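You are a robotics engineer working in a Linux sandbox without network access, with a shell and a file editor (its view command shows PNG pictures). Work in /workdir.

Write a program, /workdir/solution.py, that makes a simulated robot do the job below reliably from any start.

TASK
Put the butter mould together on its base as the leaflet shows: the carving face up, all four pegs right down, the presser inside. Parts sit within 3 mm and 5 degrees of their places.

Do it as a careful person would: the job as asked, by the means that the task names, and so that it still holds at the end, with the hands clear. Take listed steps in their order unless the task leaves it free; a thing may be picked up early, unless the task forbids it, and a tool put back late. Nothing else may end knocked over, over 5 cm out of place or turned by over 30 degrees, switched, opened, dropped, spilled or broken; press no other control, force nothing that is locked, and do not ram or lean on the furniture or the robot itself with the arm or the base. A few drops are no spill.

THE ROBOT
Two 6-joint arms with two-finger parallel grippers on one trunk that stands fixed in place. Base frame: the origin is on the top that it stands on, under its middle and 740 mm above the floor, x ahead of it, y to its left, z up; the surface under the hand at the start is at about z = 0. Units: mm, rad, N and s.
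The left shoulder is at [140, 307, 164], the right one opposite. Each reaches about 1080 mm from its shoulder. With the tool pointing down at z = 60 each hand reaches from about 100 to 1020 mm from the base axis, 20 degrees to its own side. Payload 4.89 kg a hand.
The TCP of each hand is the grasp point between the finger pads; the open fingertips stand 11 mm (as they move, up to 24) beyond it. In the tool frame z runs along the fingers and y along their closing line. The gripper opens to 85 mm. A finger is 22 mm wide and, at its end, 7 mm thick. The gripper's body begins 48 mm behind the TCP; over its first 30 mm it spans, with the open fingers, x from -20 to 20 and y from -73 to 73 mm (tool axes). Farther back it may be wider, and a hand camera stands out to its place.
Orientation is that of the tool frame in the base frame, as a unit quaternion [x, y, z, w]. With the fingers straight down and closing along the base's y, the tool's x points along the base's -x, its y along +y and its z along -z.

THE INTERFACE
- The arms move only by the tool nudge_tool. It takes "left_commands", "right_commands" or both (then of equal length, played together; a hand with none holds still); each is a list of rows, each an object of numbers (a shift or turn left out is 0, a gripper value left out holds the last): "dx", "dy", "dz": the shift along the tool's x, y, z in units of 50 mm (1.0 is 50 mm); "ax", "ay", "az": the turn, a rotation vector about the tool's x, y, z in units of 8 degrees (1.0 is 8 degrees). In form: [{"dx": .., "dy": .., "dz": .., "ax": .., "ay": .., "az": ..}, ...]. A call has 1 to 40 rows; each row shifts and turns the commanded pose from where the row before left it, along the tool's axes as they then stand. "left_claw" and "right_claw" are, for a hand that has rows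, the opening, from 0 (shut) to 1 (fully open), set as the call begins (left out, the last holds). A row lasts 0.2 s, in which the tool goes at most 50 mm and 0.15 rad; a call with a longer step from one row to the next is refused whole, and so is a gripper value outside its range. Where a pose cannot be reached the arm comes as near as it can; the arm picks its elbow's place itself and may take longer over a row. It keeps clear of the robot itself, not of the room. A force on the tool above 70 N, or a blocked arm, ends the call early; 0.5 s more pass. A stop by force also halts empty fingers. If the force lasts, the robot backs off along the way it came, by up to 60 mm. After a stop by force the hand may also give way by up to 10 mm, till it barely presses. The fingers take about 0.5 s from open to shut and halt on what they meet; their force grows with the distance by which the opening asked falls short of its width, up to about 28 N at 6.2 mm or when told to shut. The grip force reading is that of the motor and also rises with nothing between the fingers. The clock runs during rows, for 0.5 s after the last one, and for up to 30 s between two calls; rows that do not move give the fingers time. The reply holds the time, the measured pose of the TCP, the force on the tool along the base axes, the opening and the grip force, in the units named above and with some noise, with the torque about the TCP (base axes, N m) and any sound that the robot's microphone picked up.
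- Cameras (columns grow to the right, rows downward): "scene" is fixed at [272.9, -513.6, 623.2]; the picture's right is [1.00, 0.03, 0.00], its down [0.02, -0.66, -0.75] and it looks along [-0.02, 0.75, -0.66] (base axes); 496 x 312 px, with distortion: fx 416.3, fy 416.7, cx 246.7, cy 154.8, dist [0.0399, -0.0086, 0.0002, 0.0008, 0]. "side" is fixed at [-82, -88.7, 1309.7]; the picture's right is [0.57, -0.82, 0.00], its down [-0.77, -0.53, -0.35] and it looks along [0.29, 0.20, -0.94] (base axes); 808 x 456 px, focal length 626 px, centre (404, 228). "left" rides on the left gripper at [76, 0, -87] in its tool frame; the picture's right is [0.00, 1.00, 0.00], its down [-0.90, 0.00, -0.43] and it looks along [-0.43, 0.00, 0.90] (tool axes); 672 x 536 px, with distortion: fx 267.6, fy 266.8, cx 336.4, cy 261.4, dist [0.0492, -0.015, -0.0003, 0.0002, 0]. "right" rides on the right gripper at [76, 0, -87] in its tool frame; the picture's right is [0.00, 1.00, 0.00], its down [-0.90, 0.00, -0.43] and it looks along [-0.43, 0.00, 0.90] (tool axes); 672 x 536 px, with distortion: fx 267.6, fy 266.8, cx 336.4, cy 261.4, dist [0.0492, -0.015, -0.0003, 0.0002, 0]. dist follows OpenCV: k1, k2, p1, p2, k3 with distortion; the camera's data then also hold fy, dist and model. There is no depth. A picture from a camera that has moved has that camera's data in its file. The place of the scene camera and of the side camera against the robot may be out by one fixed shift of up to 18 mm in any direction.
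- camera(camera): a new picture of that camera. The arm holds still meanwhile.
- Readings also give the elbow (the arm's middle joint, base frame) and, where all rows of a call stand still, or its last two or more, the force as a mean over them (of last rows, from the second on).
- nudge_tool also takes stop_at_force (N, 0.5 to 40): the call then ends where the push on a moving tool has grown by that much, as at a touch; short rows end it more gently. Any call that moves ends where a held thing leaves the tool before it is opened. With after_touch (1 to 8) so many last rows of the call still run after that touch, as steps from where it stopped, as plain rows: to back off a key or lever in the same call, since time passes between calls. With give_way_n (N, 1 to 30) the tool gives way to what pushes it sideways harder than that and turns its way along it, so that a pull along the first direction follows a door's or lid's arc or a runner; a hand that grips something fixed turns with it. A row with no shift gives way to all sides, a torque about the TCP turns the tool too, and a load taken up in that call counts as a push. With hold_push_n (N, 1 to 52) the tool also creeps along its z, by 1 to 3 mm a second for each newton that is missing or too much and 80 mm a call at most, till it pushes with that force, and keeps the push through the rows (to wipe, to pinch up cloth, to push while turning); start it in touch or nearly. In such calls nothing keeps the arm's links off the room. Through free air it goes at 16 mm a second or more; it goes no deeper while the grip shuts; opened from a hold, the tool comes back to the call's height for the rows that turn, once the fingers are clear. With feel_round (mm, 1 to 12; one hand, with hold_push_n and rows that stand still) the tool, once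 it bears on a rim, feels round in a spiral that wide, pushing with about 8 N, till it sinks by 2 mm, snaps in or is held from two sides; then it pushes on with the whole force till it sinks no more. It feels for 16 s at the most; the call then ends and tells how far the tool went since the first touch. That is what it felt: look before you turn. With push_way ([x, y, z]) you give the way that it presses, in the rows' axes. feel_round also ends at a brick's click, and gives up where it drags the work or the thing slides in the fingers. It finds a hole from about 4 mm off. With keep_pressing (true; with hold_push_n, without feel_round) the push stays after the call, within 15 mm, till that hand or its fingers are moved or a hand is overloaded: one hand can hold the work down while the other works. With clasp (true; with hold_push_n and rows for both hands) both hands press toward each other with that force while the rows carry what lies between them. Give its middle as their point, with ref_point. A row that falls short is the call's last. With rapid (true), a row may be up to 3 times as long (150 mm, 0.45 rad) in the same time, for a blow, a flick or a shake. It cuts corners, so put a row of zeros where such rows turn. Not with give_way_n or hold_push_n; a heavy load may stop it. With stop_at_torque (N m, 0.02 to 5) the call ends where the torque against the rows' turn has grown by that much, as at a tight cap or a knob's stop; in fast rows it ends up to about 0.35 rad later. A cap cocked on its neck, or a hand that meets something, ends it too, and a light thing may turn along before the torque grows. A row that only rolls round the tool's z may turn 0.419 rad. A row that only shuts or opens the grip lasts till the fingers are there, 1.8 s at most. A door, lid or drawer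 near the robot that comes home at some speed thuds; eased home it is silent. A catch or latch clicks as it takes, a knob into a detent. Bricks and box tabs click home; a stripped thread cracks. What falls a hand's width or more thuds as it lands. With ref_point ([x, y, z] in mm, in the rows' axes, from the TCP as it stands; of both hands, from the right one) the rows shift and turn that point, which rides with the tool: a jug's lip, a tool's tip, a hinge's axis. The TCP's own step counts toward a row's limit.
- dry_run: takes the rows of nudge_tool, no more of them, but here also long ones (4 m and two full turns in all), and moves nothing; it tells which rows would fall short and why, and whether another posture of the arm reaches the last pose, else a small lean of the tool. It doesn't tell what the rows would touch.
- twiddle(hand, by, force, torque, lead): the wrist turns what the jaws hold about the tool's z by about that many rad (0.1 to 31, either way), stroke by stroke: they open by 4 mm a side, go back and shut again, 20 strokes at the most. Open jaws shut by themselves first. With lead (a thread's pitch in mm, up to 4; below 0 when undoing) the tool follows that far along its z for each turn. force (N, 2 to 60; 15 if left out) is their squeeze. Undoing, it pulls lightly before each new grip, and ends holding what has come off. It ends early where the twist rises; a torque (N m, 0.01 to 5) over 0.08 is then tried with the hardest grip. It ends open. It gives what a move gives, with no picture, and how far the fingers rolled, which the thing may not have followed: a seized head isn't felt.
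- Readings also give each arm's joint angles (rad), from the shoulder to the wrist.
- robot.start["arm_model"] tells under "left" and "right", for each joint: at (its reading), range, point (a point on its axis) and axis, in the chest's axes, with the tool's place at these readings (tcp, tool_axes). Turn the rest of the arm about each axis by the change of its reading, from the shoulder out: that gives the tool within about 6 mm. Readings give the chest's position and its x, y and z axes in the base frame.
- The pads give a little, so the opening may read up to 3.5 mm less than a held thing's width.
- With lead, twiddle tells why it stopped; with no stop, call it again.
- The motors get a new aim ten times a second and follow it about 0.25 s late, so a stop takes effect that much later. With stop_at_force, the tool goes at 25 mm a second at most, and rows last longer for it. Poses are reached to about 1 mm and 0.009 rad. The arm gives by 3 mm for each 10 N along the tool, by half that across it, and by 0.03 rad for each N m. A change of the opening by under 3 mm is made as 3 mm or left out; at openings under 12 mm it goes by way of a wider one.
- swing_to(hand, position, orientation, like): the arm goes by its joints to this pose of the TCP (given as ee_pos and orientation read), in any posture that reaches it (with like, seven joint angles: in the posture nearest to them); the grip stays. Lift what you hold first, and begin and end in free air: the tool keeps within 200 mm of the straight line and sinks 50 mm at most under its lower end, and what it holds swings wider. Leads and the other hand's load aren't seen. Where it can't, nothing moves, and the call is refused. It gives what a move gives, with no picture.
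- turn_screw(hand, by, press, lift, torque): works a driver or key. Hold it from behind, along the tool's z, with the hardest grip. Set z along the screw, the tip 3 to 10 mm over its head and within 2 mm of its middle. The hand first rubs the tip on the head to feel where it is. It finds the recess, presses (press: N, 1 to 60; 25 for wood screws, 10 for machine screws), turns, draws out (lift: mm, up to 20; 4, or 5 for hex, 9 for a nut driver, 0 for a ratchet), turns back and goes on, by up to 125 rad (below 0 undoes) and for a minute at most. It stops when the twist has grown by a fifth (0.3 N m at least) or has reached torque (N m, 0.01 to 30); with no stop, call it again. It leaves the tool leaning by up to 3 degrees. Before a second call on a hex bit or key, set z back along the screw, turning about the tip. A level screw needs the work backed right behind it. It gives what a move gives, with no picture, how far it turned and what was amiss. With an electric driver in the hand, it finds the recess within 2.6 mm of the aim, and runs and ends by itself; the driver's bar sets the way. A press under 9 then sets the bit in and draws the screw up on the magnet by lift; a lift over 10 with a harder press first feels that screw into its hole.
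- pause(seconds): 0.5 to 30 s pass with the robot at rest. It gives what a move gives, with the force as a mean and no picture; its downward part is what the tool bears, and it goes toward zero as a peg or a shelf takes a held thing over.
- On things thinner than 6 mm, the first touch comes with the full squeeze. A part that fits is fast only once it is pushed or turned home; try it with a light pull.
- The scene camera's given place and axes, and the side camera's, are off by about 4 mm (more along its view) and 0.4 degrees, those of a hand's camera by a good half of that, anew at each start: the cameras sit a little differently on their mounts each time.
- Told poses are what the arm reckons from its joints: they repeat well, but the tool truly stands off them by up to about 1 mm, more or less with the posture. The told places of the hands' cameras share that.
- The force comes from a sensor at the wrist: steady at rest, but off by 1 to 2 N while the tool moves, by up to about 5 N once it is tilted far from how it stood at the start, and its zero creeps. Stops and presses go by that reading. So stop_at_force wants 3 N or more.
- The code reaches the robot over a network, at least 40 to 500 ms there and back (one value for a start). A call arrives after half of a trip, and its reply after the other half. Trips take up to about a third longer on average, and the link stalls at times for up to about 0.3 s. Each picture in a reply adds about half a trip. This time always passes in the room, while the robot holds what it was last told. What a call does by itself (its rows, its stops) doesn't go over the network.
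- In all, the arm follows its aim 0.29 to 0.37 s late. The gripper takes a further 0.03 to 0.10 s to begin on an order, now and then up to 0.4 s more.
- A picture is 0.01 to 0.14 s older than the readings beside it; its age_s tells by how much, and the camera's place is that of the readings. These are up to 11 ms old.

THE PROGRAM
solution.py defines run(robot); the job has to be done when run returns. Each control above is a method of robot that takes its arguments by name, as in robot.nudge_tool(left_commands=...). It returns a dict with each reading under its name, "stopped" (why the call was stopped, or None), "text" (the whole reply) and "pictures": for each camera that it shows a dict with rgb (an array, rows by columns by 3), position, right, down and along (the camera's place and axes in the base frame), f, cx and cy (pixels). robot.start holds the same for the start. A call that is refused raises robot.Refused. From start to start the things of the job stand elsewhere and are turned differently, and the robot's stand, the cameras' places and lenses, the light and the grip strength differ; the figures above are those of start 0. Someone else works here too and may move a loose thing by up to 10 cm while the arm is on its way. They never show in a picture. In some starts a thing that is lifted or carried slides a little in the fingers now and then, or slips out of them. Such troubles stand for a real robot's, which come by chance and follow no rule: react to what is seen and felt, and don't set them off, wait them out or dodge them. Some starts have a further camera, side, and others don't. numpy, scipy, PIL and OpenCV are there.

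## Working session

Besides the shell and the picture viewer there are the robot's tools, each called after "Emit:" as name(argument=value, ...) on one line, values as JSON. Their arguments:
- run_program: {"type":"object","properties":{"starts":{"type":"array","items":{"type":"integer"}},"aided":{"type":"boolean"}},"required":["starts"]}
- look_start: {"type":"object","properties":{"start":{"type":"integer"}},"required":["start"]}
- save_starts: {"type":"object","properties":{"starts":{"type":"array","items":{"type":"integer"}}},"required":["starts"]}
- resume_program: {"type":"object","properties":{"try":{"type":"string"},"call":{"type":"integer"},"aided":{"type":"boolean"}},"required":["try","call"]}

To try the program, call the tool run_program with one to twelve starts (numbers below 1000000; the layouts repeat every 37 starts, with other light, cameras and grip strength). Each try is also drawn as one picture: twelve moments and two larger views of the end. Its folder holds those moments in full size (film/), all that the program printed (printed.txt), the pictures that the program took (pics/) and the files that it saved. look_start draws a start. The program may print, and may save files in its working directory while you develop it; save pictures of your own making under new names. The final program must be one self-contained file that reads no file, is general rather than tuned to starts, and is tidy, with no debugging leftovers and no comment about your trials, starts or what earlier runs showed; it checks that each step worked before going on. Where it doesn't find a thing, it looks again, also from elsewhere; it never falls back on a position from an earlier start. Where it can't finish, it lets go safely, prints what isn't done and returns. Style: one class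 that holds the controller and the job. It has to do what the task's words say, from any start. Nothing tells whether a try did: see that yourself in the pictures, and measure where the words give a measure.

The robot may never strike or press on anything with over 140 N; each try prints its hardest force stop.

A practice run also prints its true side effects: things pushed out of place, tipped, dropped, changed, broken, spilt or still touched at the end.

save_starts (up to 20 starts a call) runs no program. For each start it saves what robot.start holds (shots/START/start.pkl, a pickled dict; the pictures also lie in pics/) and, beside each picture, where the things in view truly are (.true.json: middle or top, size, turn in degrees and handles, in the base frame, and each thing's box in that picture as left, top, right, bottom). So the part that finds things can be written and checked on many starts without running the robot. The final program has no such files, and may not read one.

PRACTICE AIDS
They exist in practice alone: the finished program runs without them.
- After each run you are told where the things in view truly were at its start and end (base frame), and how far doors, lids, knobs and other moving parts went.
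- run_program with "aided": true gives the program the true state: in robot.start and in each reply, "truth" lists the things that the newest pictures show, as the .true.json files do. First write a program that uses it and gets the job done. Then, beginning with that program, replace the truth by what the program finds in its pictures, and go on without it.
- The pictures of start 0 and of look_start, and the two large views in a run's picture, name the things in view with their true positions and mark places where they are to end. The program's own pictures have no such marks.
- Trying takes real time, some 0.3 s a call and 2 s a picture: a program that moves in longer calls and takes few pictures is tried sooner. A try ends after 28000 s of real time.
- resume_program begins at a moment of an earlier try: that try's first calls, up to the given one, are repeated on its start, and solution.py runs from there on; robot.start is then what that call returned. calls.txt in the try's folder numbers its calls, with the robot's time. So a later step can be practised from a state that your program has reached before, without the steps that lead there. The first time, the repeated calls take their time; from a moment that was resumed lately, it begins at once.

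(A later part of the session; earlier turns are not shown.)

```bash
cd /workdir; cat src/c_arms.py src/d_vision.py
```

```text
# ---------------------------------------------------------------------------------------------
# The arms: kinematics and a body of capsules. The left arm is the mirror image of the right.

HANDS = ("left", "right")
OTHER = {"left": "right", "right": "left"}
MIRROR = {"left": np.array([1.0, -1.0, 1.0]), "right": np.ones(3)}
SHOULDER = np.array([60.0, -420.0, 164.0])
UPPER_ARM, FOREARM, SIDE_STEP, WRIST_STEP, TOOL_LENGTH = 425.0, 392.0, 134.0, 100.0, 242.0
JOINT_LOW = np.array([-2.9, -1.5, 0.3, -1.0, 0.5, -3.0])
JOINT_HIGH = np.array([2.9, 1.9, 2.8, 3.6, 2.6, 3.0])
JOINT_LEVER = np.array([800.0, 800.0, 550.0, 350.0, 300.0, 130.0])
FULL_OPENING = 85.0

LINK_RADII = np.array([60, 60, 50, 55, 38, 40, 40, 40, 38, 20, 20, 15, 12.0])
GUARD_RADII = LINK_RADII + [20, 20, 22, 44, 20, 20, 20, 20, 20, 20, 20, 20, 20]
COLUMN, SHOULDER_LINK, UPPER_LINK, FORE_LINK, WRIST_LINKS, HAND_LINKS = 0, 1, 2, 4, (5, 6, 7), range(8, 13)
HAND_CAPSULES = np.array([[(0, 0, -140), (0, 0, -85)], [(80, -5, -98), (80, 5, -98)],
                          [(0, -55, -60), (0, 55, -60)], [(0, -58, -25), (0, 58, -25)],
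                          [(0, -45, 5), (0, 45, 5)]], float)
MAST = np.array([[(0, 0, 100), (-190, 0, 1000)], [(0, 0, 0), (0, 0, 20)], [(-85, 0, 100), (45, 0, 100)]], float)
MAST_RADII = np.array([17.0, 50.0, 30.0])
BRACKET = box((-114, 76), 31, (88, 113))
OWN_PAIRS = np.array(
    [(a, b, 45) for a in WRIST_LINKS for b in (COLUMN, SHOULDER_LINK, UPPER_LINK)]
    + [(a, b, 35) for a in HAND_LINKS for b in (COLUMN, SHOULDER_LINK, UPPER_LINK)]
    + [(a, FORE_LINK, 15) for a in HAND_LINKS])
PARKS = [np.array([turn, -0.3, 0.65, 0.35, np.pi / 2, 0.0]) for turn in (-0.8, -1.57, 0.0, -2.2, -2.8)]


def arm_body(hand, joints):
    """The tool poses and the links' end points for rows of six joint angles."""
    turn, lift, bend, wrist, swing, roll = np.atleast_2d(joints).T[:, :, None]
    out = np.hstack([np.cos(turn), np.sin(turn), 0 * turn])
    side = np.cross(UP, out)
    upper = np.sin(lift) * out + np.cos(lift) * UP
    fore = np.sin(lift + bend) * out + np.cos(lift + bend) * UP
    step = np.cos(lift + bend - wrist) * out - np.sin(lift + bend - wrist) * UP
    z = np.cos(swing) * side + np.sin(swing) * np.cross(side, step)
    x = -np.cos(roll) * step - np.sin(roll) * np.cross(z, step)
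    foot = SHOULDER + 0 * out
    elbow = foot + UPPER_ARM * upper
    first = elbow + FOREARM * fore
    second = first + SIDE_STEP * side
    third = second + WRIST_STEP * step
    links = np.array([
        (foot - 160 * UP, foot + 20 * UP), (foot + 38 * side, foot + 158 * side),
        (foot + 138 * side, foot + 138 * side + 400 * upper), (elbow + 27 * side, elbow + 147 * side),
        (elbow + 7 * side + 10 * fore, first + 7 * side), (first - 13 * side, first + 127 * side),
        (second - 10 * step, second + 110 * step), (third - 20 * z, third + 100 * z)])
    mirror = MIRROR[hand]
    tools = np.tile(np.eye(4), (len(x), 1, 1))
    tools[:, :3] = np.stack([x * mirror, np.cross(z * mirror, x * mirror), z * mirror,
                             (third + TOOL_LENGTH * z) * mirror], axis=2)
    hand_links = ride(tools, HAND_CAPSULES.reshape(-1, 3)).reshape(len(x), -1, 2, 3)
    return tools, np.concatenate([links.transpose(2, 0, 1, 3) * mirror, hand_links], axis=1)


def ride(tools, points):
    """Points of the tool frame in the base frame, for each of many tool poses."""
    return points @ tools[:, :3, :3].transpose(0, 2, 1) + tools[:, None, :3, 3]


def solve_arm(hand, pose):
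    """The elbow-up joint angles for a tool pose; not numbers where it is out of reach."""
    x, z, place = (pose[:3, i] * MIRROR[hand] for i in (0, 2, 3))
    wrist = place - TOOL_LENGTH * z - SHOULDER
    reach = norm(wrist[:2])
    if reach < SIDE_STEP + 15:
        return np.full(6, np.nan)
    turn = np.arctan2(wrist[1], wrist[0]) - np.arcsin(SIDE_STEP / reach)
    turn = (turn + np.pi) % (2 * np.pi) - np.pi
    out = np.array([np.cos(turn), np.sin(turn), 0])
    side = np.cross(UP, out)
    step = np.cross(z, side)
    step /= max(norm(step), 1e-9)
    ahead, above = (wrist - WRIST_STEP * step) @ np.c_[out, UP]
    cosine = (ahead ** 2 + above ** 2 - UPPER_ARM ** 2 - FOREARM ** 2) / (2 * UPPER_ARM * FOREARM)
    if abs(cosine) > 1:
        return np.full(6, np.nan)
    bend = np.arccos(cosine)
    lift = np.arctan2(ahead, above) - np.arctan2(FOREARM * np.sin(bend), UPPER_ARM + FOREARM * cosine)
    return np.array([turn, lift, bend, lift + bend - np.arctan2(-step[2], step @ out),
                     np.arccos(z @ side), np.arctan2(np.cross(x, step) @ z, -x @ step)])


def segment_distance(first, second):
    """The distances between line segments, each given by its two end points."""
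    u, v = first[..., 1, :] - first[..., 0, :], second[..., 1, :] - second[..., 0, :]
    w = first[..., 0, :] - second[..., 0, :]
    uu, uv, vv, uw, vw = ((a * b).sum(-1) for a, b in ((u, u), (u, v), (v, v), (u, w), (v, w)))
    s = np.clip((uv * vw - vv * uw) / np.maximum(uu * vv - uv * uv, 1e-6), 0, 1)
    t = np.clip((uv * s + vw) / np.maximum(vv, 1e-6), 0, 1)
    s = np.clip((uv * t - uw) / np.maximum(uu, 1e-6), 0, 1)
    return norm(w + s[..., None] * u - t[..., None] * v, axis=-1)


def capsule_gap(first, first_radii, second, second_radii):
    """For each of many sets of capsules, the least gap to one fixed set."""
    distances = segment_distance(first[:, :, None], second[None, None])
    return (distances - first_radii[:, None] - second_radii).min((1, 2))


def tip_reach(opening):
    """How far the fingertips stand beyond the TCP."""
    return np.sqrt(57.5 ** 2 - (opening / 2 - 5.5) ** 2) - 33


def hand_balls(opening):
    """Rows of centre and radius that fill the gripper and its camera, in the tool frame."""
    tip, face = tip_reach(opening), opening / 2
    finger = np.vstack([
        grid((-8, 0, 8), [face + 3.5], [tip - 3.5], [3.5]),
        grid((-5, 5), [face + 6.5], tip - np.array([12, 22, 32]), [6.5]),
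        grid((-6, 6), [face + 18], [tip - 46], [14]),
        grid((-5, 5), (32, 52), (-58, -80), [16])])
    body = [(0, 0, -70, 24), (0, 0, -110, 40), (76, 0, -98, 24), (50, 0, -105, 22), (-38, 0, -100, 20)]
    return np.vstack([finger, finger * [1, -1, 1, 1], body])


def body_gap(hand, joints, other_joints, balls):
    """For rows of joint angles, the room left beyond what the arm must keep from the robot."""
    joints = np.atleast_2d(joints)
    tools, links = arm_body(hand, joints)
    other = arm_body(OTHER[hand], other_joints)[1][0]
    a, b, keep = OWN_PAIRS.T
    own = (segment_distance(links[:, a], links[:, b]) - LINK_RADII[a] - LINK_RADII[b] - keep).min(1)
    centres = np.repeat(ride(tools, balls[:, :3])[:, :, None], 2, axis=2)
    near = [COLUMN, SHOULDER_LINK, UPPER_LINK]
    carried = segment_distance(centres[:, :, None], links[:, None, near]) - LINK_RADII[near] - balls[:, 3:]
    lift, bend, wrist = joints[:, 1:4].T
    ahead = UPPER_ARM * np.sin(lift) + FOREARM * np.sin(lift + bend) + WRIST_STEP * np.cos(lift + bend - wrist)
    return np.min([
        own, carried.min((1, 2)) - 5, ahead - 65,
        capsule_gap(links[:, 1:], GUARD_RADII[1:], other, GUARD_RADII),
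        capsule_gap(links[:, 1:], LINK_RADII[1:], MAST[:1], MAST_RADII[:1]) - 15,
        capsule_gap(centres, balls[:, 3], np.vstack([MAST[:2], other]), np.r_[MAST_RADII[:2], LINK_RADII]) - 5,
        500 * np.minimum(joints - JOINT_LOW, JOINT_HIGH - joints).min(1)], axis=0)


def room_gap(hand, joints, balls, boxes):
    """For rows of joint angles, the least gap to the boxes and the height of the lowest ball."""
    tools, links = arm_body(hand, joints)
    arm = slice(SHOULDER_LINK, HAND_LINKS[0])
    shares = np.linspace(0, 1, 8)[:, None]
    spine = links[:, arm, :1] * (1 - shares) + links[:, arm, 1:] * shares
    centres = ride(tools, balls[:, :3])
    arm_gap = (box_distance(spine, boxes).min(2) - LINK_RADII[arm]).min(1)
    hand_gap = (box_distance(centres, boxes) - balls[:, 3]).min(1)
    return np.minimum(arm_gap, hand_gap), (centres[..., 2] - balls[:, 3]).min(1)


def joint_line(start, goal, step=25.0):
    count = int(np.abs(goal - start) @ JOINT_LEVER / step) + 2
    return np.linspace(start, goal, count)


def find_way(start, goal, spare):
    """Joint waypoints from start to goal along which spare(joints) stays positive, or None.

    An end that is tight already may be left or reached by a way that gets no tighter."""
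    ends = np.array([start, goal])
    slack = np.minimum(spare(ends) - 1, 0)

    def is_open(a, b):
        joints = joint_line(a, b)
        away = np.abs(joints[:, None] - ends) @ JOINT_LEVER
        return np.all(spare(joints) >= (slack * (away < 300)).min(1))

    if is_open(start, goal):
        return [start, goal]
    random = np.random.default_rng(0)
    vias = start + random.uniform(-0.2, 1.2, (300, 1)) * (goal - start)
    vias[:, 0] += random.normal(0, 0.3, len(vias))
    vias[:, 1:3] += random.normal(-0.15, 0.35, (len(vias), 2))
    vias[:, 3], vias[:, 4] = vias[:, 1] + vias[:, 2], np.pi / 2
    nodes = np.vstack([ends, vias[spare(vias) > 10][:60]])
    lengths = np.abs(nodes[:, None] - nodes) @ JOINT_LEVER + 150
    checked = set()
    for _ in range(150):
        distance, before = dijkstra(lengths, indices=0, return_predecessors=True)
        if np.isinf(distance[1]):
            break
        chain = [1]
        while chain[0]:
            chain.insert(0, before[chain[0]])
        for a, b in zip(chain, chain[1:]):
            if (a, b) not in checked and not is_open(nodes[a], nodes[b]):
                lengths[a, b] = lengths[b, a] = np.inf
                break
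            checked.add((a, b))
        else:
            return list(nodes[chain])
    return None


def rows_along(start, poses):
    """The rows of nudge_tool that lead from one tool pose through the others."""
    rows = []
    for a, b in zip([start, *poses], poses):
        step = inv(a) @ b
        values = np.r_[step[:3, 3] / 50, np.degrees(turn_of(step)) / 8]
        rows.append(dict(zip(("dx", "dy", "dz", "ax", "ay", "az"), map(float, values))))
    return rows


# ---------------------------------------------------------------------------------------------
# Pictures of the hand cameras

CAMERA_MOUNT = np.array([[0, -0.9032, -0.4292, 75.6], [1, 0, 0, 0], [0, -0.4292, 0.9032, -87.1], [0, 0, 0, 1]])


def project(view, points):
    """The pixels of points given in the camera's frame."""
    depth = np.maximum(points[..., 2], 1.0)
    x, y = np.clip(points[..., 0] / depth, -1.7, 1.7), np.clip(points[..., 1] / depth, -1.4, 1.4)
    k1, k2, p1, p2, k3 = view.dist
    square = np.minimum(x * x + y * y, 3.0)
    gain = 1 + square * (k1 + square * (k2 + square * k3))
    return view.centre + view.focal * np.stack([x * gain + 2 * p1 * x * y + p2 * (square + 2 * x * x),
                                                y * gain + 2 * p2 * x * y + p1 * (square + 2 * y * y)], -1)


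def pixels_of(view, points):
    return project(view, carry(inv(view.camera), points))


def sample(image, pixels, smoothing=cv2.INTER_LINEAR):
    """The image's values at a two-dimensional array of pixels; zero outside of it."""
    return cv2.remap(image, pixels.astype(np.float32), None, smoothing)


def unblocked(view):
    """An image that is 1 where neither the robot nor the picture's border is in the way."""
    balls = hand_balls(view.opening)
    groups = [np.c_[carry(view.tool, balls[:, :3]), balls[:, 3] + 1][balls[:, 2] > -90]]
    bodies = [(MAST, MAST_RADII + 5)]
    for hand in HANDS:
        count = FORE_LINK if hand == view.hand else len(LINK_RADII)
        bodies.append((arm_body(hand, view.joints[hand])[1][0, :count], LINK_RADII[:count] + 8))
    for capsules, radii in bodies:
        for (a, b), radius in zip(capsules, radii):
            spine = np.linspace(a, b, int(2 * norm(b - a) / radius) + 2)
            groups.append(np.c_[spine, np.full(len(spine), radius)])
    balls = np.vstack(groups)
    centres = carry(inv(view.camera), balls[:, :3])
    free = np.zeros(view.rgb.shape[:2], np.float32)
    free[3:450, 3:-3] = 1
    angles = np.linspace(0, 2 * np.pi, 16, endpoint=False)[:, None]
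    for centre, radius in zip(centres, balls[:, 3]):
        if centre[2] > radius:
            across = np.cross(centre, (0, 1, 0))
            other = np.cross(centre, across)
            outline = centre + radius * (np.cos(angles) * across / norm(across) + np.sin(angles) * other / norm(other))
            cv2.fillConvexPoly(free, cv2.convexHull(project(view, outline).round().astype(np.int32)), 0)
    return free


def blank(view, free, points):
    """Clears that part of the image in which a convex thing with these corners stands."""
    hull = cv2.convexHull(pixels_of(view, points).round().astype(np.int32))
    cv2.fillConvexPoly(free, hull, 0)
    cv2.polylines(free, [hull], True, 0, 7)


def woodiness(view):
    """An image that goes from 0 on the grey top to 1 on wood, whatever the light's colour."""
    red, green, blue = np.log(cv2.GaussianBlur(view.image, (0, 0), 0.8) + 6).transpose(2, 0, 1)
    warmth = red - (green + blue) / 2
    spots = pixels_of(view, grid(np.arange(0, 520, 15), np.arange(-540, 541, 15), [0]))[None]
    on_top = sample(warmth, spots)[sample(view.free, spots) > 0.99]
    grey = np.percentile(on_top if len(on_top) > 50 else warmth, 30)
    return np.clip((warmth - grey - 0.10) / 0.14, 0, 1)


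def prepare(view):
    view.image = view.rgb.astype(np.float32)
    view.free = unblocked(view)
    view.wood = woodiness(view)
    view.contrast = 0.03 * np.median(view.image[:300]) + 1
    return view


def hidden(eye, points, boxes, growth):
    """Which points lie behind or inside one of the boxes, these grown by so much."""
    covered = np.zeros(len(points), bool)
    for pose, half in boxes:
        start = (eye - pose[:3, 3]) @ pose[:3, :3]
        rays = (points - eye) @ pose[:3, :3] + 1e-9
        near, far = (-half - growth - start) / rays, (half + growth - start) / rays
        enter, leave = np.minimum(near, far).max(1), np.maximum(near, far).min(1)
        covered |= (enter < leave) & (enter < 1) & (leave > 0)
    return covered


def outline(turned, eye):
    """Rows of point and direction along the outline that a turned shape shows to the eye."""
    radius, height, slope = turned.T
    cosine = (radius - np.tan(slope) * (eye[2] - height)) / max(norm(eye[:2]), 1e-3)
    shown = np.abs(cosine) < 0.995
    radius, height, slope = np.tile(turned[shown], (2, 1)).T
    angle = np.arctan2(eye[1], eye[0]) + np.outer(SIGNS, np.arccos(cosine[shown])).ravel()
    points = np.c_[radius * np.cos(angle), radius * np.sin(angle), height]
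    along = np.cross(np.c_[np.cos(angle), np.sin(angle), np.tan(slope)], eye - points)
    return np.c_[points, along / norm(along, axis=1, keepdims=True)]


def visible_edges(view, kind, pose, boxes):
    """The edge points in sight of a part at this pose: in the camera's frame, as pixels, and
    their normals in the picture."""
    shape = KINDS[kind]
    seen = inv(view.camera) @ pose
    eye = inv(seen)[:3, 3]
    edges = np.vstack([shape.edges, outline(shape.turned, eye)]) if hasattr(shape, "turned") else shape.edges
    points = carry(seen, edges[:, :3])
    if not len(points):
        return points, points[:, :2], points[:, :2]
    pixels = project(view, points)
    tangents = project(view, carry(seen, edges[:, :3] + 0.1 * edges[:, 3:])) - pixels
    lengths = norm(tangents, axis=1)
    keep = (points[:, 2] > 30) & (lengths * points[:, 2] > 0.025 * view.focal[0])
    keep &= (sample(view.free, pixels[None])[0] > 0.99) | (kind == "open fingers")
    keep[keep] = ~hidden(eye, edges[keep, :3], shape.boxes, -0.2)
    keep[keep] = ~hidden(view.camera[:3, 3], carry(pose, edges[keep, :3]), boxes, 1.0)
    return points[keep], pixels[keep], (tangents[:, ::-1] * [1, -1])[keep] / lengths[keep, None]


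def find_edges(view, pixels, normals, reach):
    """How far along its normal each pixel has an edge of the picture, and a weight from 0 to 1."""
    steps = np.arange(-reach - 2.5, reach + 2.51, 0.33)
    tangents = normals[:, ::-1] * [1, -1]
    profiles = sum(sample(view.image, (pixels + shift * tangents)[:, None] + steps[:, None] * normals[:, None],
                          cv2.INTER_CUBIC) for shift in (-1, 0, 1))
    slope = norm(gaussian_filter1d(profiles, 1.6 + reach / 5, axis=1, order=1), axis=2)
    before, middle, after = slope[:, :-2], slope[:, 1:-1], slope[:, 2:]
    steps = steps[1:-1]
    peaks = middle * (middle > before) * (middle >= after) * (np.abs(steps) <= reach) * np.exp(-(steps / reach) ** 2)
    best = np.arange(len(pixels)), peaks.argmax(1)
    bend = np.minimum(before[best] - 2 * middle[best] + after[best], -1e-6)
    offsets = steps[best[1]] + 0.165 * (before[best] - after[best]) / bend
    weights = np.clip(middle[best] / view.contrast / 3 - 0.25, 0, 1) * (peaks[best] > 0)
    return np.where(weights > 0, offsets, 0), weights


def edge_rows(view, kind, pose, pivot, boxes, reach):
    """For each edge point in sight: its offset in pixels, its weight, and how the point moves
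    with a step of the part about the pivot and with a step of the camera."""
    points, pixels, normals = visible_edges(view, kind, pose, boxes)
    if len(points) < 8:
        return np.zeros((0, 14))
    slope = np.stack([((project(view, points + step) - pixels) * normals).sum(1) * 100 for step in np.eye(3) / 100], 1)
    pivot = inv(view.camera) @ pivot
    return np.c_[(*find_edges(view, pixels, normals, reach),
                  slope @ pivot[:3, :3], np.cross(points - pivot[:3, 3], slope) @ pivot[:3, :3],
                  -slope, -np.cross(points, slope))]


STANDING = np.array([15, 15, 0.7, 0.003, 0.003, 0.15])
SEATED = np.array([2, 2, 2, 0.03, 0.03, 0.03])
LEANING = np.array([15, 15, 10, 0.3, 0.3, 0.3])
MOUNT_SPREAD = np.array([3, 3, 3, 0.006, 0.006, 0.006])
COARSE, FINE, NARROW = (8, 6, 4, 3, 2, 1.5), (4, 2.5, 1.5, 1.2), (2, 1.5, 1.2)


def fit_things(views, things, others, spreads=STANDING, reaches=FINE, pivot=None, mounts=None):
    """Copies of the things, moved so that their edges fit the pictures, each with the count of its
    edge points in sight, and the number (support) and share of them that agree. The spreads say how far they may move about the pivot
    (else about their own middles). Where mounts are given, those of the cameras are fitted too."""
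    count = len(things)
    steps = np.zeros((count + len(HANDS), 6))
    if mounts is not None:
        errors = [inv(CAMERA_MOUNT) @ mounts[hand] for hand in HANDS]
        steps[count:] = [np.r_[error[:3, 3], turn_of(error)] for error in errors]
    stiffness = 1 / np.square(np.r_[np.tile(spreads, count), MOUNT_SPREAD, MOUNT_SPREAD])
    pivots = [make_pose(middle(thing)) if pivot is None else pivot for thing in things]
    fitted = [Record(**vars(thing)) for thing in things]
    for reach in reaches:
        sets = []
        for index, thing in enumerate(fitted):
            boxes = solid_of([other for other in (*fitted, *others) if other is not thing])
            centre = thing.pose @ inv(things[index].pose) @ pivots[index]
            sets += [(index, view, edge_rows(view, thing.kind, thing.pose, centre, boxes, reach)) for view in views]
        if mounts is not None:
            sets += [(-1, view, edge_rows(view, "open fingers", view.tool, view.tool, [], 2 * reach))
                     for view in views if view.opening > FULL_OPENING - 1]
        table = np.vstack([rows for _, _, rows in sets])
        owners = np.concatenate([np.full(len(rows), index) for index, _, rows in sets])
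        cameras = np.concatenate([np.full(len(rows), count + HANDS.index(view.hand)) for _, view, rows in sets])
        slopes = np.zeros((len(table), len(steps), 6))
        slopes[owners >= 0, owners[owners >= 0]] = table[owners >= 0, 2:8]
        slopes[np.arange(len(table)), cameras] = table[:, 8:] * (mounts is not None)
        offsets, weights, slopes = table[:, 0], table[:, 1], slopes.reshape(len(table), steps.size)
        change = np.zeros(steps.size)
        for scale in reach * np.array([1.0, 0.6, 0.4, 0.3]):
            trust = weights / (1 + ((offsets - slopes @ change) / scale) ** 2) / max(1.0, reach / 2) ** 2
            change = np.linalg.solve(slopes.T * trust @ slopes + np.diag(stiffness),
                                     slopes.T @ (trust * offsets) - stiffness * steps.ravel())
        steps += change.reshape(-1, 6)
        agrees = (weights > 0.15) & (np.abs(offsets - slopes @ change) < 0.8)
        for index, (thing, step, centre) in enumerate(zip(fitted, steps, pivots)):
            thing.pose = centre @ make_pose(step[:3], step[3:]) @ inv(centre) @ things[index].pose
            thing.count, thing.support = np.sum(owners == index), agrees[owners == index].sum()
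            thing.agreement = thing.support / (thing.count + 5)
        if mounts is not None:
            mounts.update({hand: CAMERA_MOUNT @ make_pose(step[:3], step[3:])
                           for hand, step in zip(HANDS, steps[count:])})
            for view in views:
                view.camera = view.tool @ mounts[view.hand]
    return fitted


def fit_thing(views, kind, pose, others, **options):
    return fit_things(views, [Record(kind=kind, pose=pose)], others, **options)[0]


def better_fit(fit, rivals):
    """The first fit, unless a rival explains clearly more of the pictures."""
    return max([fit, *rivals], key=lambda other: 3 * other.support - other.count + (other is fit) * (6 + fit.count / 10))
```

```bash
cd /workdir; cat src/e_search.py src/e_zgrasps.py
```

```text
# ---------------------------------------------------------------------------------------------
# Finding things: the space that is wood from all sides is matched against each kind's shape

CELL = 3.0
MAP_X, MAP_Y = np.arange(-110, 720, CELL), np.arange(-680, 680, CELL)
NEAREST_WALL = 595.0
LAYERS = (4.0, 20.0, 48.0, 72.0)


def plane(xs, ys):
    return np.stack(np.broadcast_arrays(xs[:, None], ys[None], 0.0), -1)


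def on_sheet(places):
    """Places on the leaflet (to the right, upward) in the leaflet's frame."""
    return carry(LEAFLET_LEAN, np.insert(np.array(places, float), 1, 0, axis=1))


def find_leaflet(views):
    """The leaflet, by its two rows of brown drawings with white paper between them."""
    drawings = np.array([(-143, 194), (-42, 192), (55, 185), (155, 190), (-150, 52), (-50, 55), (52, 70), (150, 69)])
    inked = (drawings[:, None] + grid((-24, 0, 24), (-8, 8))).reshape(-1, 2)
    blank = np.vstack([grid((-205, -100, 0, 100, 205), (55, 70, 185, 200)), grid(drawings[:4, 0], (15, 135, 150, 240))])
    points = on_sheet(np.vstack([inked, blank]))
    weights = np.r_[np.full(len(inked), 1 / len(inked)), np.full(len(blank), -1 / len(blank))]
    tries = grid(np.arange(400, 660, 15), np.arange(-400, 401, 15), np.radians((-96, -90, -84)))
    for _ in range(2):
        cos, sin = np.cos(tries[:, 2:]), np.sin(tries[:, 2:])
        x, y, z = points.T
        spots = np.stack([tries[:, :1] + cos * x - sin * y, tries[:, 1:2] + sin * x + cos * y, z + 0 * cos], -1)
        scores = mean_wood(views, spots) @ weights
        best = tries[np.argsort(scores)[-max(1, np.sum(scores > scores.max() - 0.02)):]].mean(0)
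        tries = best + grid(np.arange(-21, 22, 3), np.arange(-21, 22, 3), np.radians(np.arange(-6, 7, 1.5)))
    return Record(kind="leaflet", pose=flat_pose(best[0], best[1], 0, best[2]), agreement=scores.max())


def mean_wood(views, points, leaflet=None):
    """How wooden a two-dimensional array of points looks in the pictures that show them."""
    wood, sight = 0, 0
    for view in views:
        free = view.free.copy()
        if leaflet is not None:
            blank(view, free, carry(leaflet.pose, on_sheet(grid(np.linspace(-210, 210, 5), (0, 100, 200, 297)))))
        pixels = pixels_of(view, points)
        free = sample(free, pixels)
        wood, sight = wood + free * sample(view.wood, pixels), sight + free
    return wood / np.maximum(sight, 1)


def wood_map(views, leaflet):
    """For each layer above the table, how surely each cell is wood as seen from all sides."""
    wood = np.array([mean_wood(views, plane(MAP_X, MAP_Y) + height * UP, leaflet) ** 3 for height in LAYERS])
    erase(wood, [leaflet])
    return wood


def erase(wood, things):
    cells = plane(MAP_X, MAP_Y)
    for thing in things:
        near = norm(cells[..., :2] - thing.pose[:2, 3], axis=-1) < 300
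        for layer, height in zip(wood, LAYERS):
            layer[near] *= box_distance(cells[near] + height * UP, solid_of([thing])) > 3


def stencil(boxes):
    """Weights over the map's layers: positive inside the boxes, negative in a band round their foot."""
    reach = int(max(norm(pose[:2, 3]) + norm(half) for pose, half in boxes) / CELL) + 4
    axis = CELL * np.arange(-reach, reach + 1)
    distance = np.array([box_distance(plane(axis, axis) + height * UP, boxes) for height in LAYERS])
    inside = distance < 0
    weights = inside / np.maximum(inside.sum((1, 2), keepdims=True), 1) / inside.any((1, 2)).sum()
    band = (distance[0] > 2) & (distance[0] < 10)
    weights[0] -= band / band.sum()
    return weights.astype(np.float32)


def likely_poses(wood, kind, stance, count):
    """The best matching poses of a kind that rests in this stance, with their scores."""
    best, yaws = np.full(wood.shape[1:], -1.0), np.zeros(wood.shape[1:])
    for yaw in np.radians(np.arange(0, 180 if abs(stance[2, 2]) > 0.99 else 360, 5)):
        weights = stencil(solid_of([Record(kind=kind, pose=flat_pose(0, 0, 0, yaw) @ stance)]))
        score = sum(cv2.filter2D(layer, -1, weight, borderType=cv2.BORDER_CONSTANT)
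                    for layer, weight in zip(wood, weights) if weight.any())
        yaws[score > best] = yaw
        best = np.maximum(best, score)
    found = []
    for _ in range(count):
        i, j = np.unravel_index(best.argmax(), best.shape)
        found.append((best[i, j], flat_pose(MAP_X[i], MAP_Y[j], 0, yaws[i, j]) @ stance))
        best[max(i - 12, 0):i + 13, max(j - 12, 0):j + 13] = -1
    return found


def find_wall(views):
    """The wall that stands just behind the table's left edge, a long straight step in colour."""
    ys = np.arange(NEAREST_WALL - 95, 950, 2.0)
    steps, sight = 0, 0
    for view in views:
        pixels = pixels_of(view, plane(np.arange(50, 500, 15.0), ys))
        colour, free = np.log(sample(view.image, pixels) + 6), sample(view.free, pixels) > 0.99
        free = free[:, 8:] & free[:, :-8]
        steps, sight = steps + (colour[:, 8:] - colour[:, :-8]) * free[..., None], sight + free
    scores = np.percentile(norm(steps, axis=2) / np.maximum(sight, 1), 35, axis=0)
    edge = ys[4:][np.argmax(scores > max(0.05, 0.7 * scores.max()))]
    return max(NEAREST_WALL, edge + 75)


# ---------------------------------------------------------------------------------------------
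# Choosing grasps

CRUISE_HEIGHT = 120.0
FINGER_ROOM, HANDOVER_ROOM = 10.0, 16.0
STAND_OFF, HANDOVER_STAND_OFF = 36.0, 140.0
STEEPEST = np.radians(55)
HAND_GAP = 8.0


@functools.cache
def grasps(kind):
    """The ways to hold a part, each with its tool pose in the part's frame, its width and a cost."""
    shape, found = KINDS[kind], []
    for rank, faces in enumerate(shape.pinches):
        balls = hand_balls(faces.width)
        for slide, closing, pitch, depth in itertools.product(
                faces.slides, faces.closing, np.radians(np.arange(-180, 180, 15)), faces.depths):
            tool = backed(flat_pose(slide, 0, faces.height) @ closing @ tool_down(0, 0, 0, 0, pitch),
                          tip_reach(faces.width) - depth)
            if (box_distance(carry(tool, balls[:, :3]), shape.boxes) - balls[:, 3]).min() > -0.5:
                cost = 12 * rank + abs(slide) / 5 + 2.5 * (6 - depth)
                # The hand's camera has to see both ends of a part to tell how it lies in the fingers.
                ends = carry(inv(tool), grid(np.ptp(shape.edges[:, 0]) / 2 * np.array(SIGNS), [0], [faces.height]))
                cost += 5 * (ends[:, 0].min() < -65) + 8 * (ends[:, 0].min() < -75 or ends[:, 0].max() > 100)
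                found.append(Record(tool=tool, width=faces.width, cost=cost))
    return found


def reach_path(tool):
    """The empty hand's poses from a grasp back along the fingers, then up to cruising height."""
    clear = backed(tool, STAND_OFF)
    rise = max(0, CRUISE_HEIGHT - bottom(placed(clear, hand_balls(40))))
    return [tool, backed(tool, STAND_OFF / 2), clear, raised(clear, rise / 2), raised(clear, rise)]


def lift_path(kind, pose, grasp):
    """The loaded hand's poses up to cruising height, round the bracket if the part is under that."""
    balls = np.vstack([part_balls(kind, pose), placed(pose @ grasp.tool, hand_balls(grasp.width))])
    shadow = carry(pose, KINDS[kind].edges[:, :3]) * [1, 1, 0] + BRACKET[0][2, 3] * UP
    shifts = sorted(grid((0, 15, 30, 45), (0, 15, -15, 30, -30, 45, -45), [0]), key=norm)
    shift = next((shift for shift in shifts if box_distance(shadow + shift, [BRACKET]).min() > 6), shifts[0])
    tool, heights = pose @ grasp.tool, np.linspace(20, max(20, CRUISE_HEIGHT - bottom(balls)), 5)
    return [tool, raised(tool, 20)] + [flat_pose(*shift[:2], height) @ tool for height in heights]


def parks(hand, boxes):
    """The postures in which an arm can wait out of the way."""
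    return (park for park in PARKS if room_gap(hand, park, hand_balls(FULL_OPENING), boxes)[0] > 15)


def tightness(hand, tools, grasp, kind, boxes):
    """A cost for how tight these tool poses are with the other arm parked; infinite if they can't be had."""
    joints = np.array([solve_arm(hand, tool) for tool in tools])
    if np.isnan(joints).any():
        return np.inf
    balls = np.vstack([hand_balls(grasp.width + FINGER_ROOM), hand_balls(grasp.width)[:3]])
    room = room_gap(hand, joints, balls, boxes)[0].min()
    if room < 0.5:
        return np.inf
    balls = np.vstack([balls, part_balls(kind, inv(grasp.tool))])
    body = -np.inf
    for park in parks(OTHER[hand], boxes):
        body = max(body, body_gap(hand, joints, park, balls).min())
        if body > 20:
            break
    return np.inf if body < 0 else max(0, 5 - room) * 2 + max(0, 20 - body) / 2


def awkwardness(hand, kind, pose, grasp, boxes):
    """The cost of taking or leaving a part at this pose with this grasp."""
    balls = placed(pose @ grasp.tool, hand_balls(grasp.width + FINGER_ROOM))
    if (box_distance(balls[:, :3], boxes) - balls[:, 3]).min() < 0.5:
        return np.inf
    return tightness(hand, reach_path(pose @ grasp.tool) + lift_path(kind, pose, grasp)[1:], grasp, kind, boxes)


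def effort(start, goal):
    return np.abs(goal - start) @ JOINT_LEVER / 1500


def best_leave(hand, kind, grasp, start, targets, boxes, limit=np.inf):
    """The cheapest pose, of those that look like one of the targets, at which to leave a held part."""
    poses = [target @ turn for target in targets for turn in alike(kind) if tilt(target @ grasp.tool) < STEEPEST]
    costs = [20 * tilt(pose @ grasp.tool) + effort(start, solve_arm(hand, pose @ grasp.tool)) for pose in poses]
    best = None
    for index in np.argsort(costs)[:16]:
        if costs[index] + 1 < limit:
            cost = costs[index] + awkwardness(hand, kind, poses[index], grasp, boxes)
            if cost < limit:
                best, limit = Record(cost=cost, pose=poses[index]), cost
    return best


def best_take(kind, pose, joints, boxes, sequel):
    """The cheapest hand and grasp for taking a part at this pose, or None.

    sequel(hand, grasp, joints at the grasp, highest cost) plans what is to be done with it then."""
    options = [(grasp.cost + 20 * tilt(pose @ grasp.tool), grasp) for grasp in grasps(kind)
               if tilt(pose @ grasp.tool) < STEEPEST]
    best, limit = None, np.inf
    for (cost, grasp), hand in itertools.product(sorted(options, key=lambda option: option[0]), HANDS):
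        if cost + 5 > limit:
            break
        start = solve_arm(hand, pose @ grasp.tool)
        cost += effort(joints[hand], start) + awkwardness(hand, kind, pose, grasp, boxes)
        rest = sequel(hand, grasp, start, limit - cost) if cost < limit else None
        if rest:
            best, limit = Record(hand=hand, grasp=grasp), cost + rest.cost
    return best


def meeting(giver, kind, held, grasp, spots, boxes):
    """A pose of a part at which both hands, leaning toward each other, can hold it; or None."""
    taker = OTHER[giver]
    up, across = -(held.tool + grasp.tool)[:3, 2], (grasp.tool - held.tool)[:3, 2] * MIRROR[taker][1]
    turn = Rotation.align_vectors([UP, (0, 1, 0)], [up, across])[0].as_rotvec()
    for spot, yaw in itertools.product(spots, np.radians((0, 30, -30, 60, -60, 90, -90))):
        pose = flat_pose(*spot, CRUISE_HEIGHT + 15, yaw) @ resting(kind, turn)
        near, far = ([solve_arm(hand, backed(pose @ hold.tool, distance))
                      for hand, hold in ((giver, held), (taker, grasp))] for distance in (0, HANDOVER_STAND_OFF))
        if np.isnan([near, far]).any():
            continue
        arms = [arm_body(hand, joints)[1][:, :HAND_LINKS[1]] for hand, joints in zip((giver, taker), near)]
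        radii = LINK_RADII[:HAND_LINKS[1]]
        if capsule_gap(arms[0], radii, arms[1][0], radii) > 40 and all(
                body_gap(hand, far[i], near[1 - i], hand_balls(hold.width)) > 0
                and tightness(hand, [pose @ hold.tool], hold, kind, boxes) < 8
                for i, (hand, hold) in enumerate(((giver, held), (taker, grasp)))):
            return pose
    return None


def best_handover(giver, kind, held, spots, boxes, limit=np.inf):
    """The most upright grasp with which the other hand can take a held part over, and where; or None."""
    own = placed(held.tool, hand_balls(held.width + HANDOVER_ROOM))
    steepest = max(tilt(held.tool) - 0.5, 0.8)
    options = [(grasp.cost + 40 * tilt(grasp.tool), grasp) for grasp in grasps(kind)
               if tilt(grasp.tool) < steepest and -0.3 < held.tool[:3, 2] @ grasp.tool[:3, 2] < 0.55]
    for cost, grasp in sorted((option for option in options if option[0] < limit), key=lambda option: option[0]):
        other = placed(grasp.tool, hand_balls(grasp.width + HANDOVER_ROOM))
        if (norm(own[:, None, :3] - other[:, :3], axis=2) - own[:, 3:] - other[:, 3]).min() > HAND_GAP:
            pose = meeting(giver, kind, held, grasp, spots, boxes)
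            if pose is not None:
                return Record(cost=cost, grasp=grasp, pose=pose)
    return None
```

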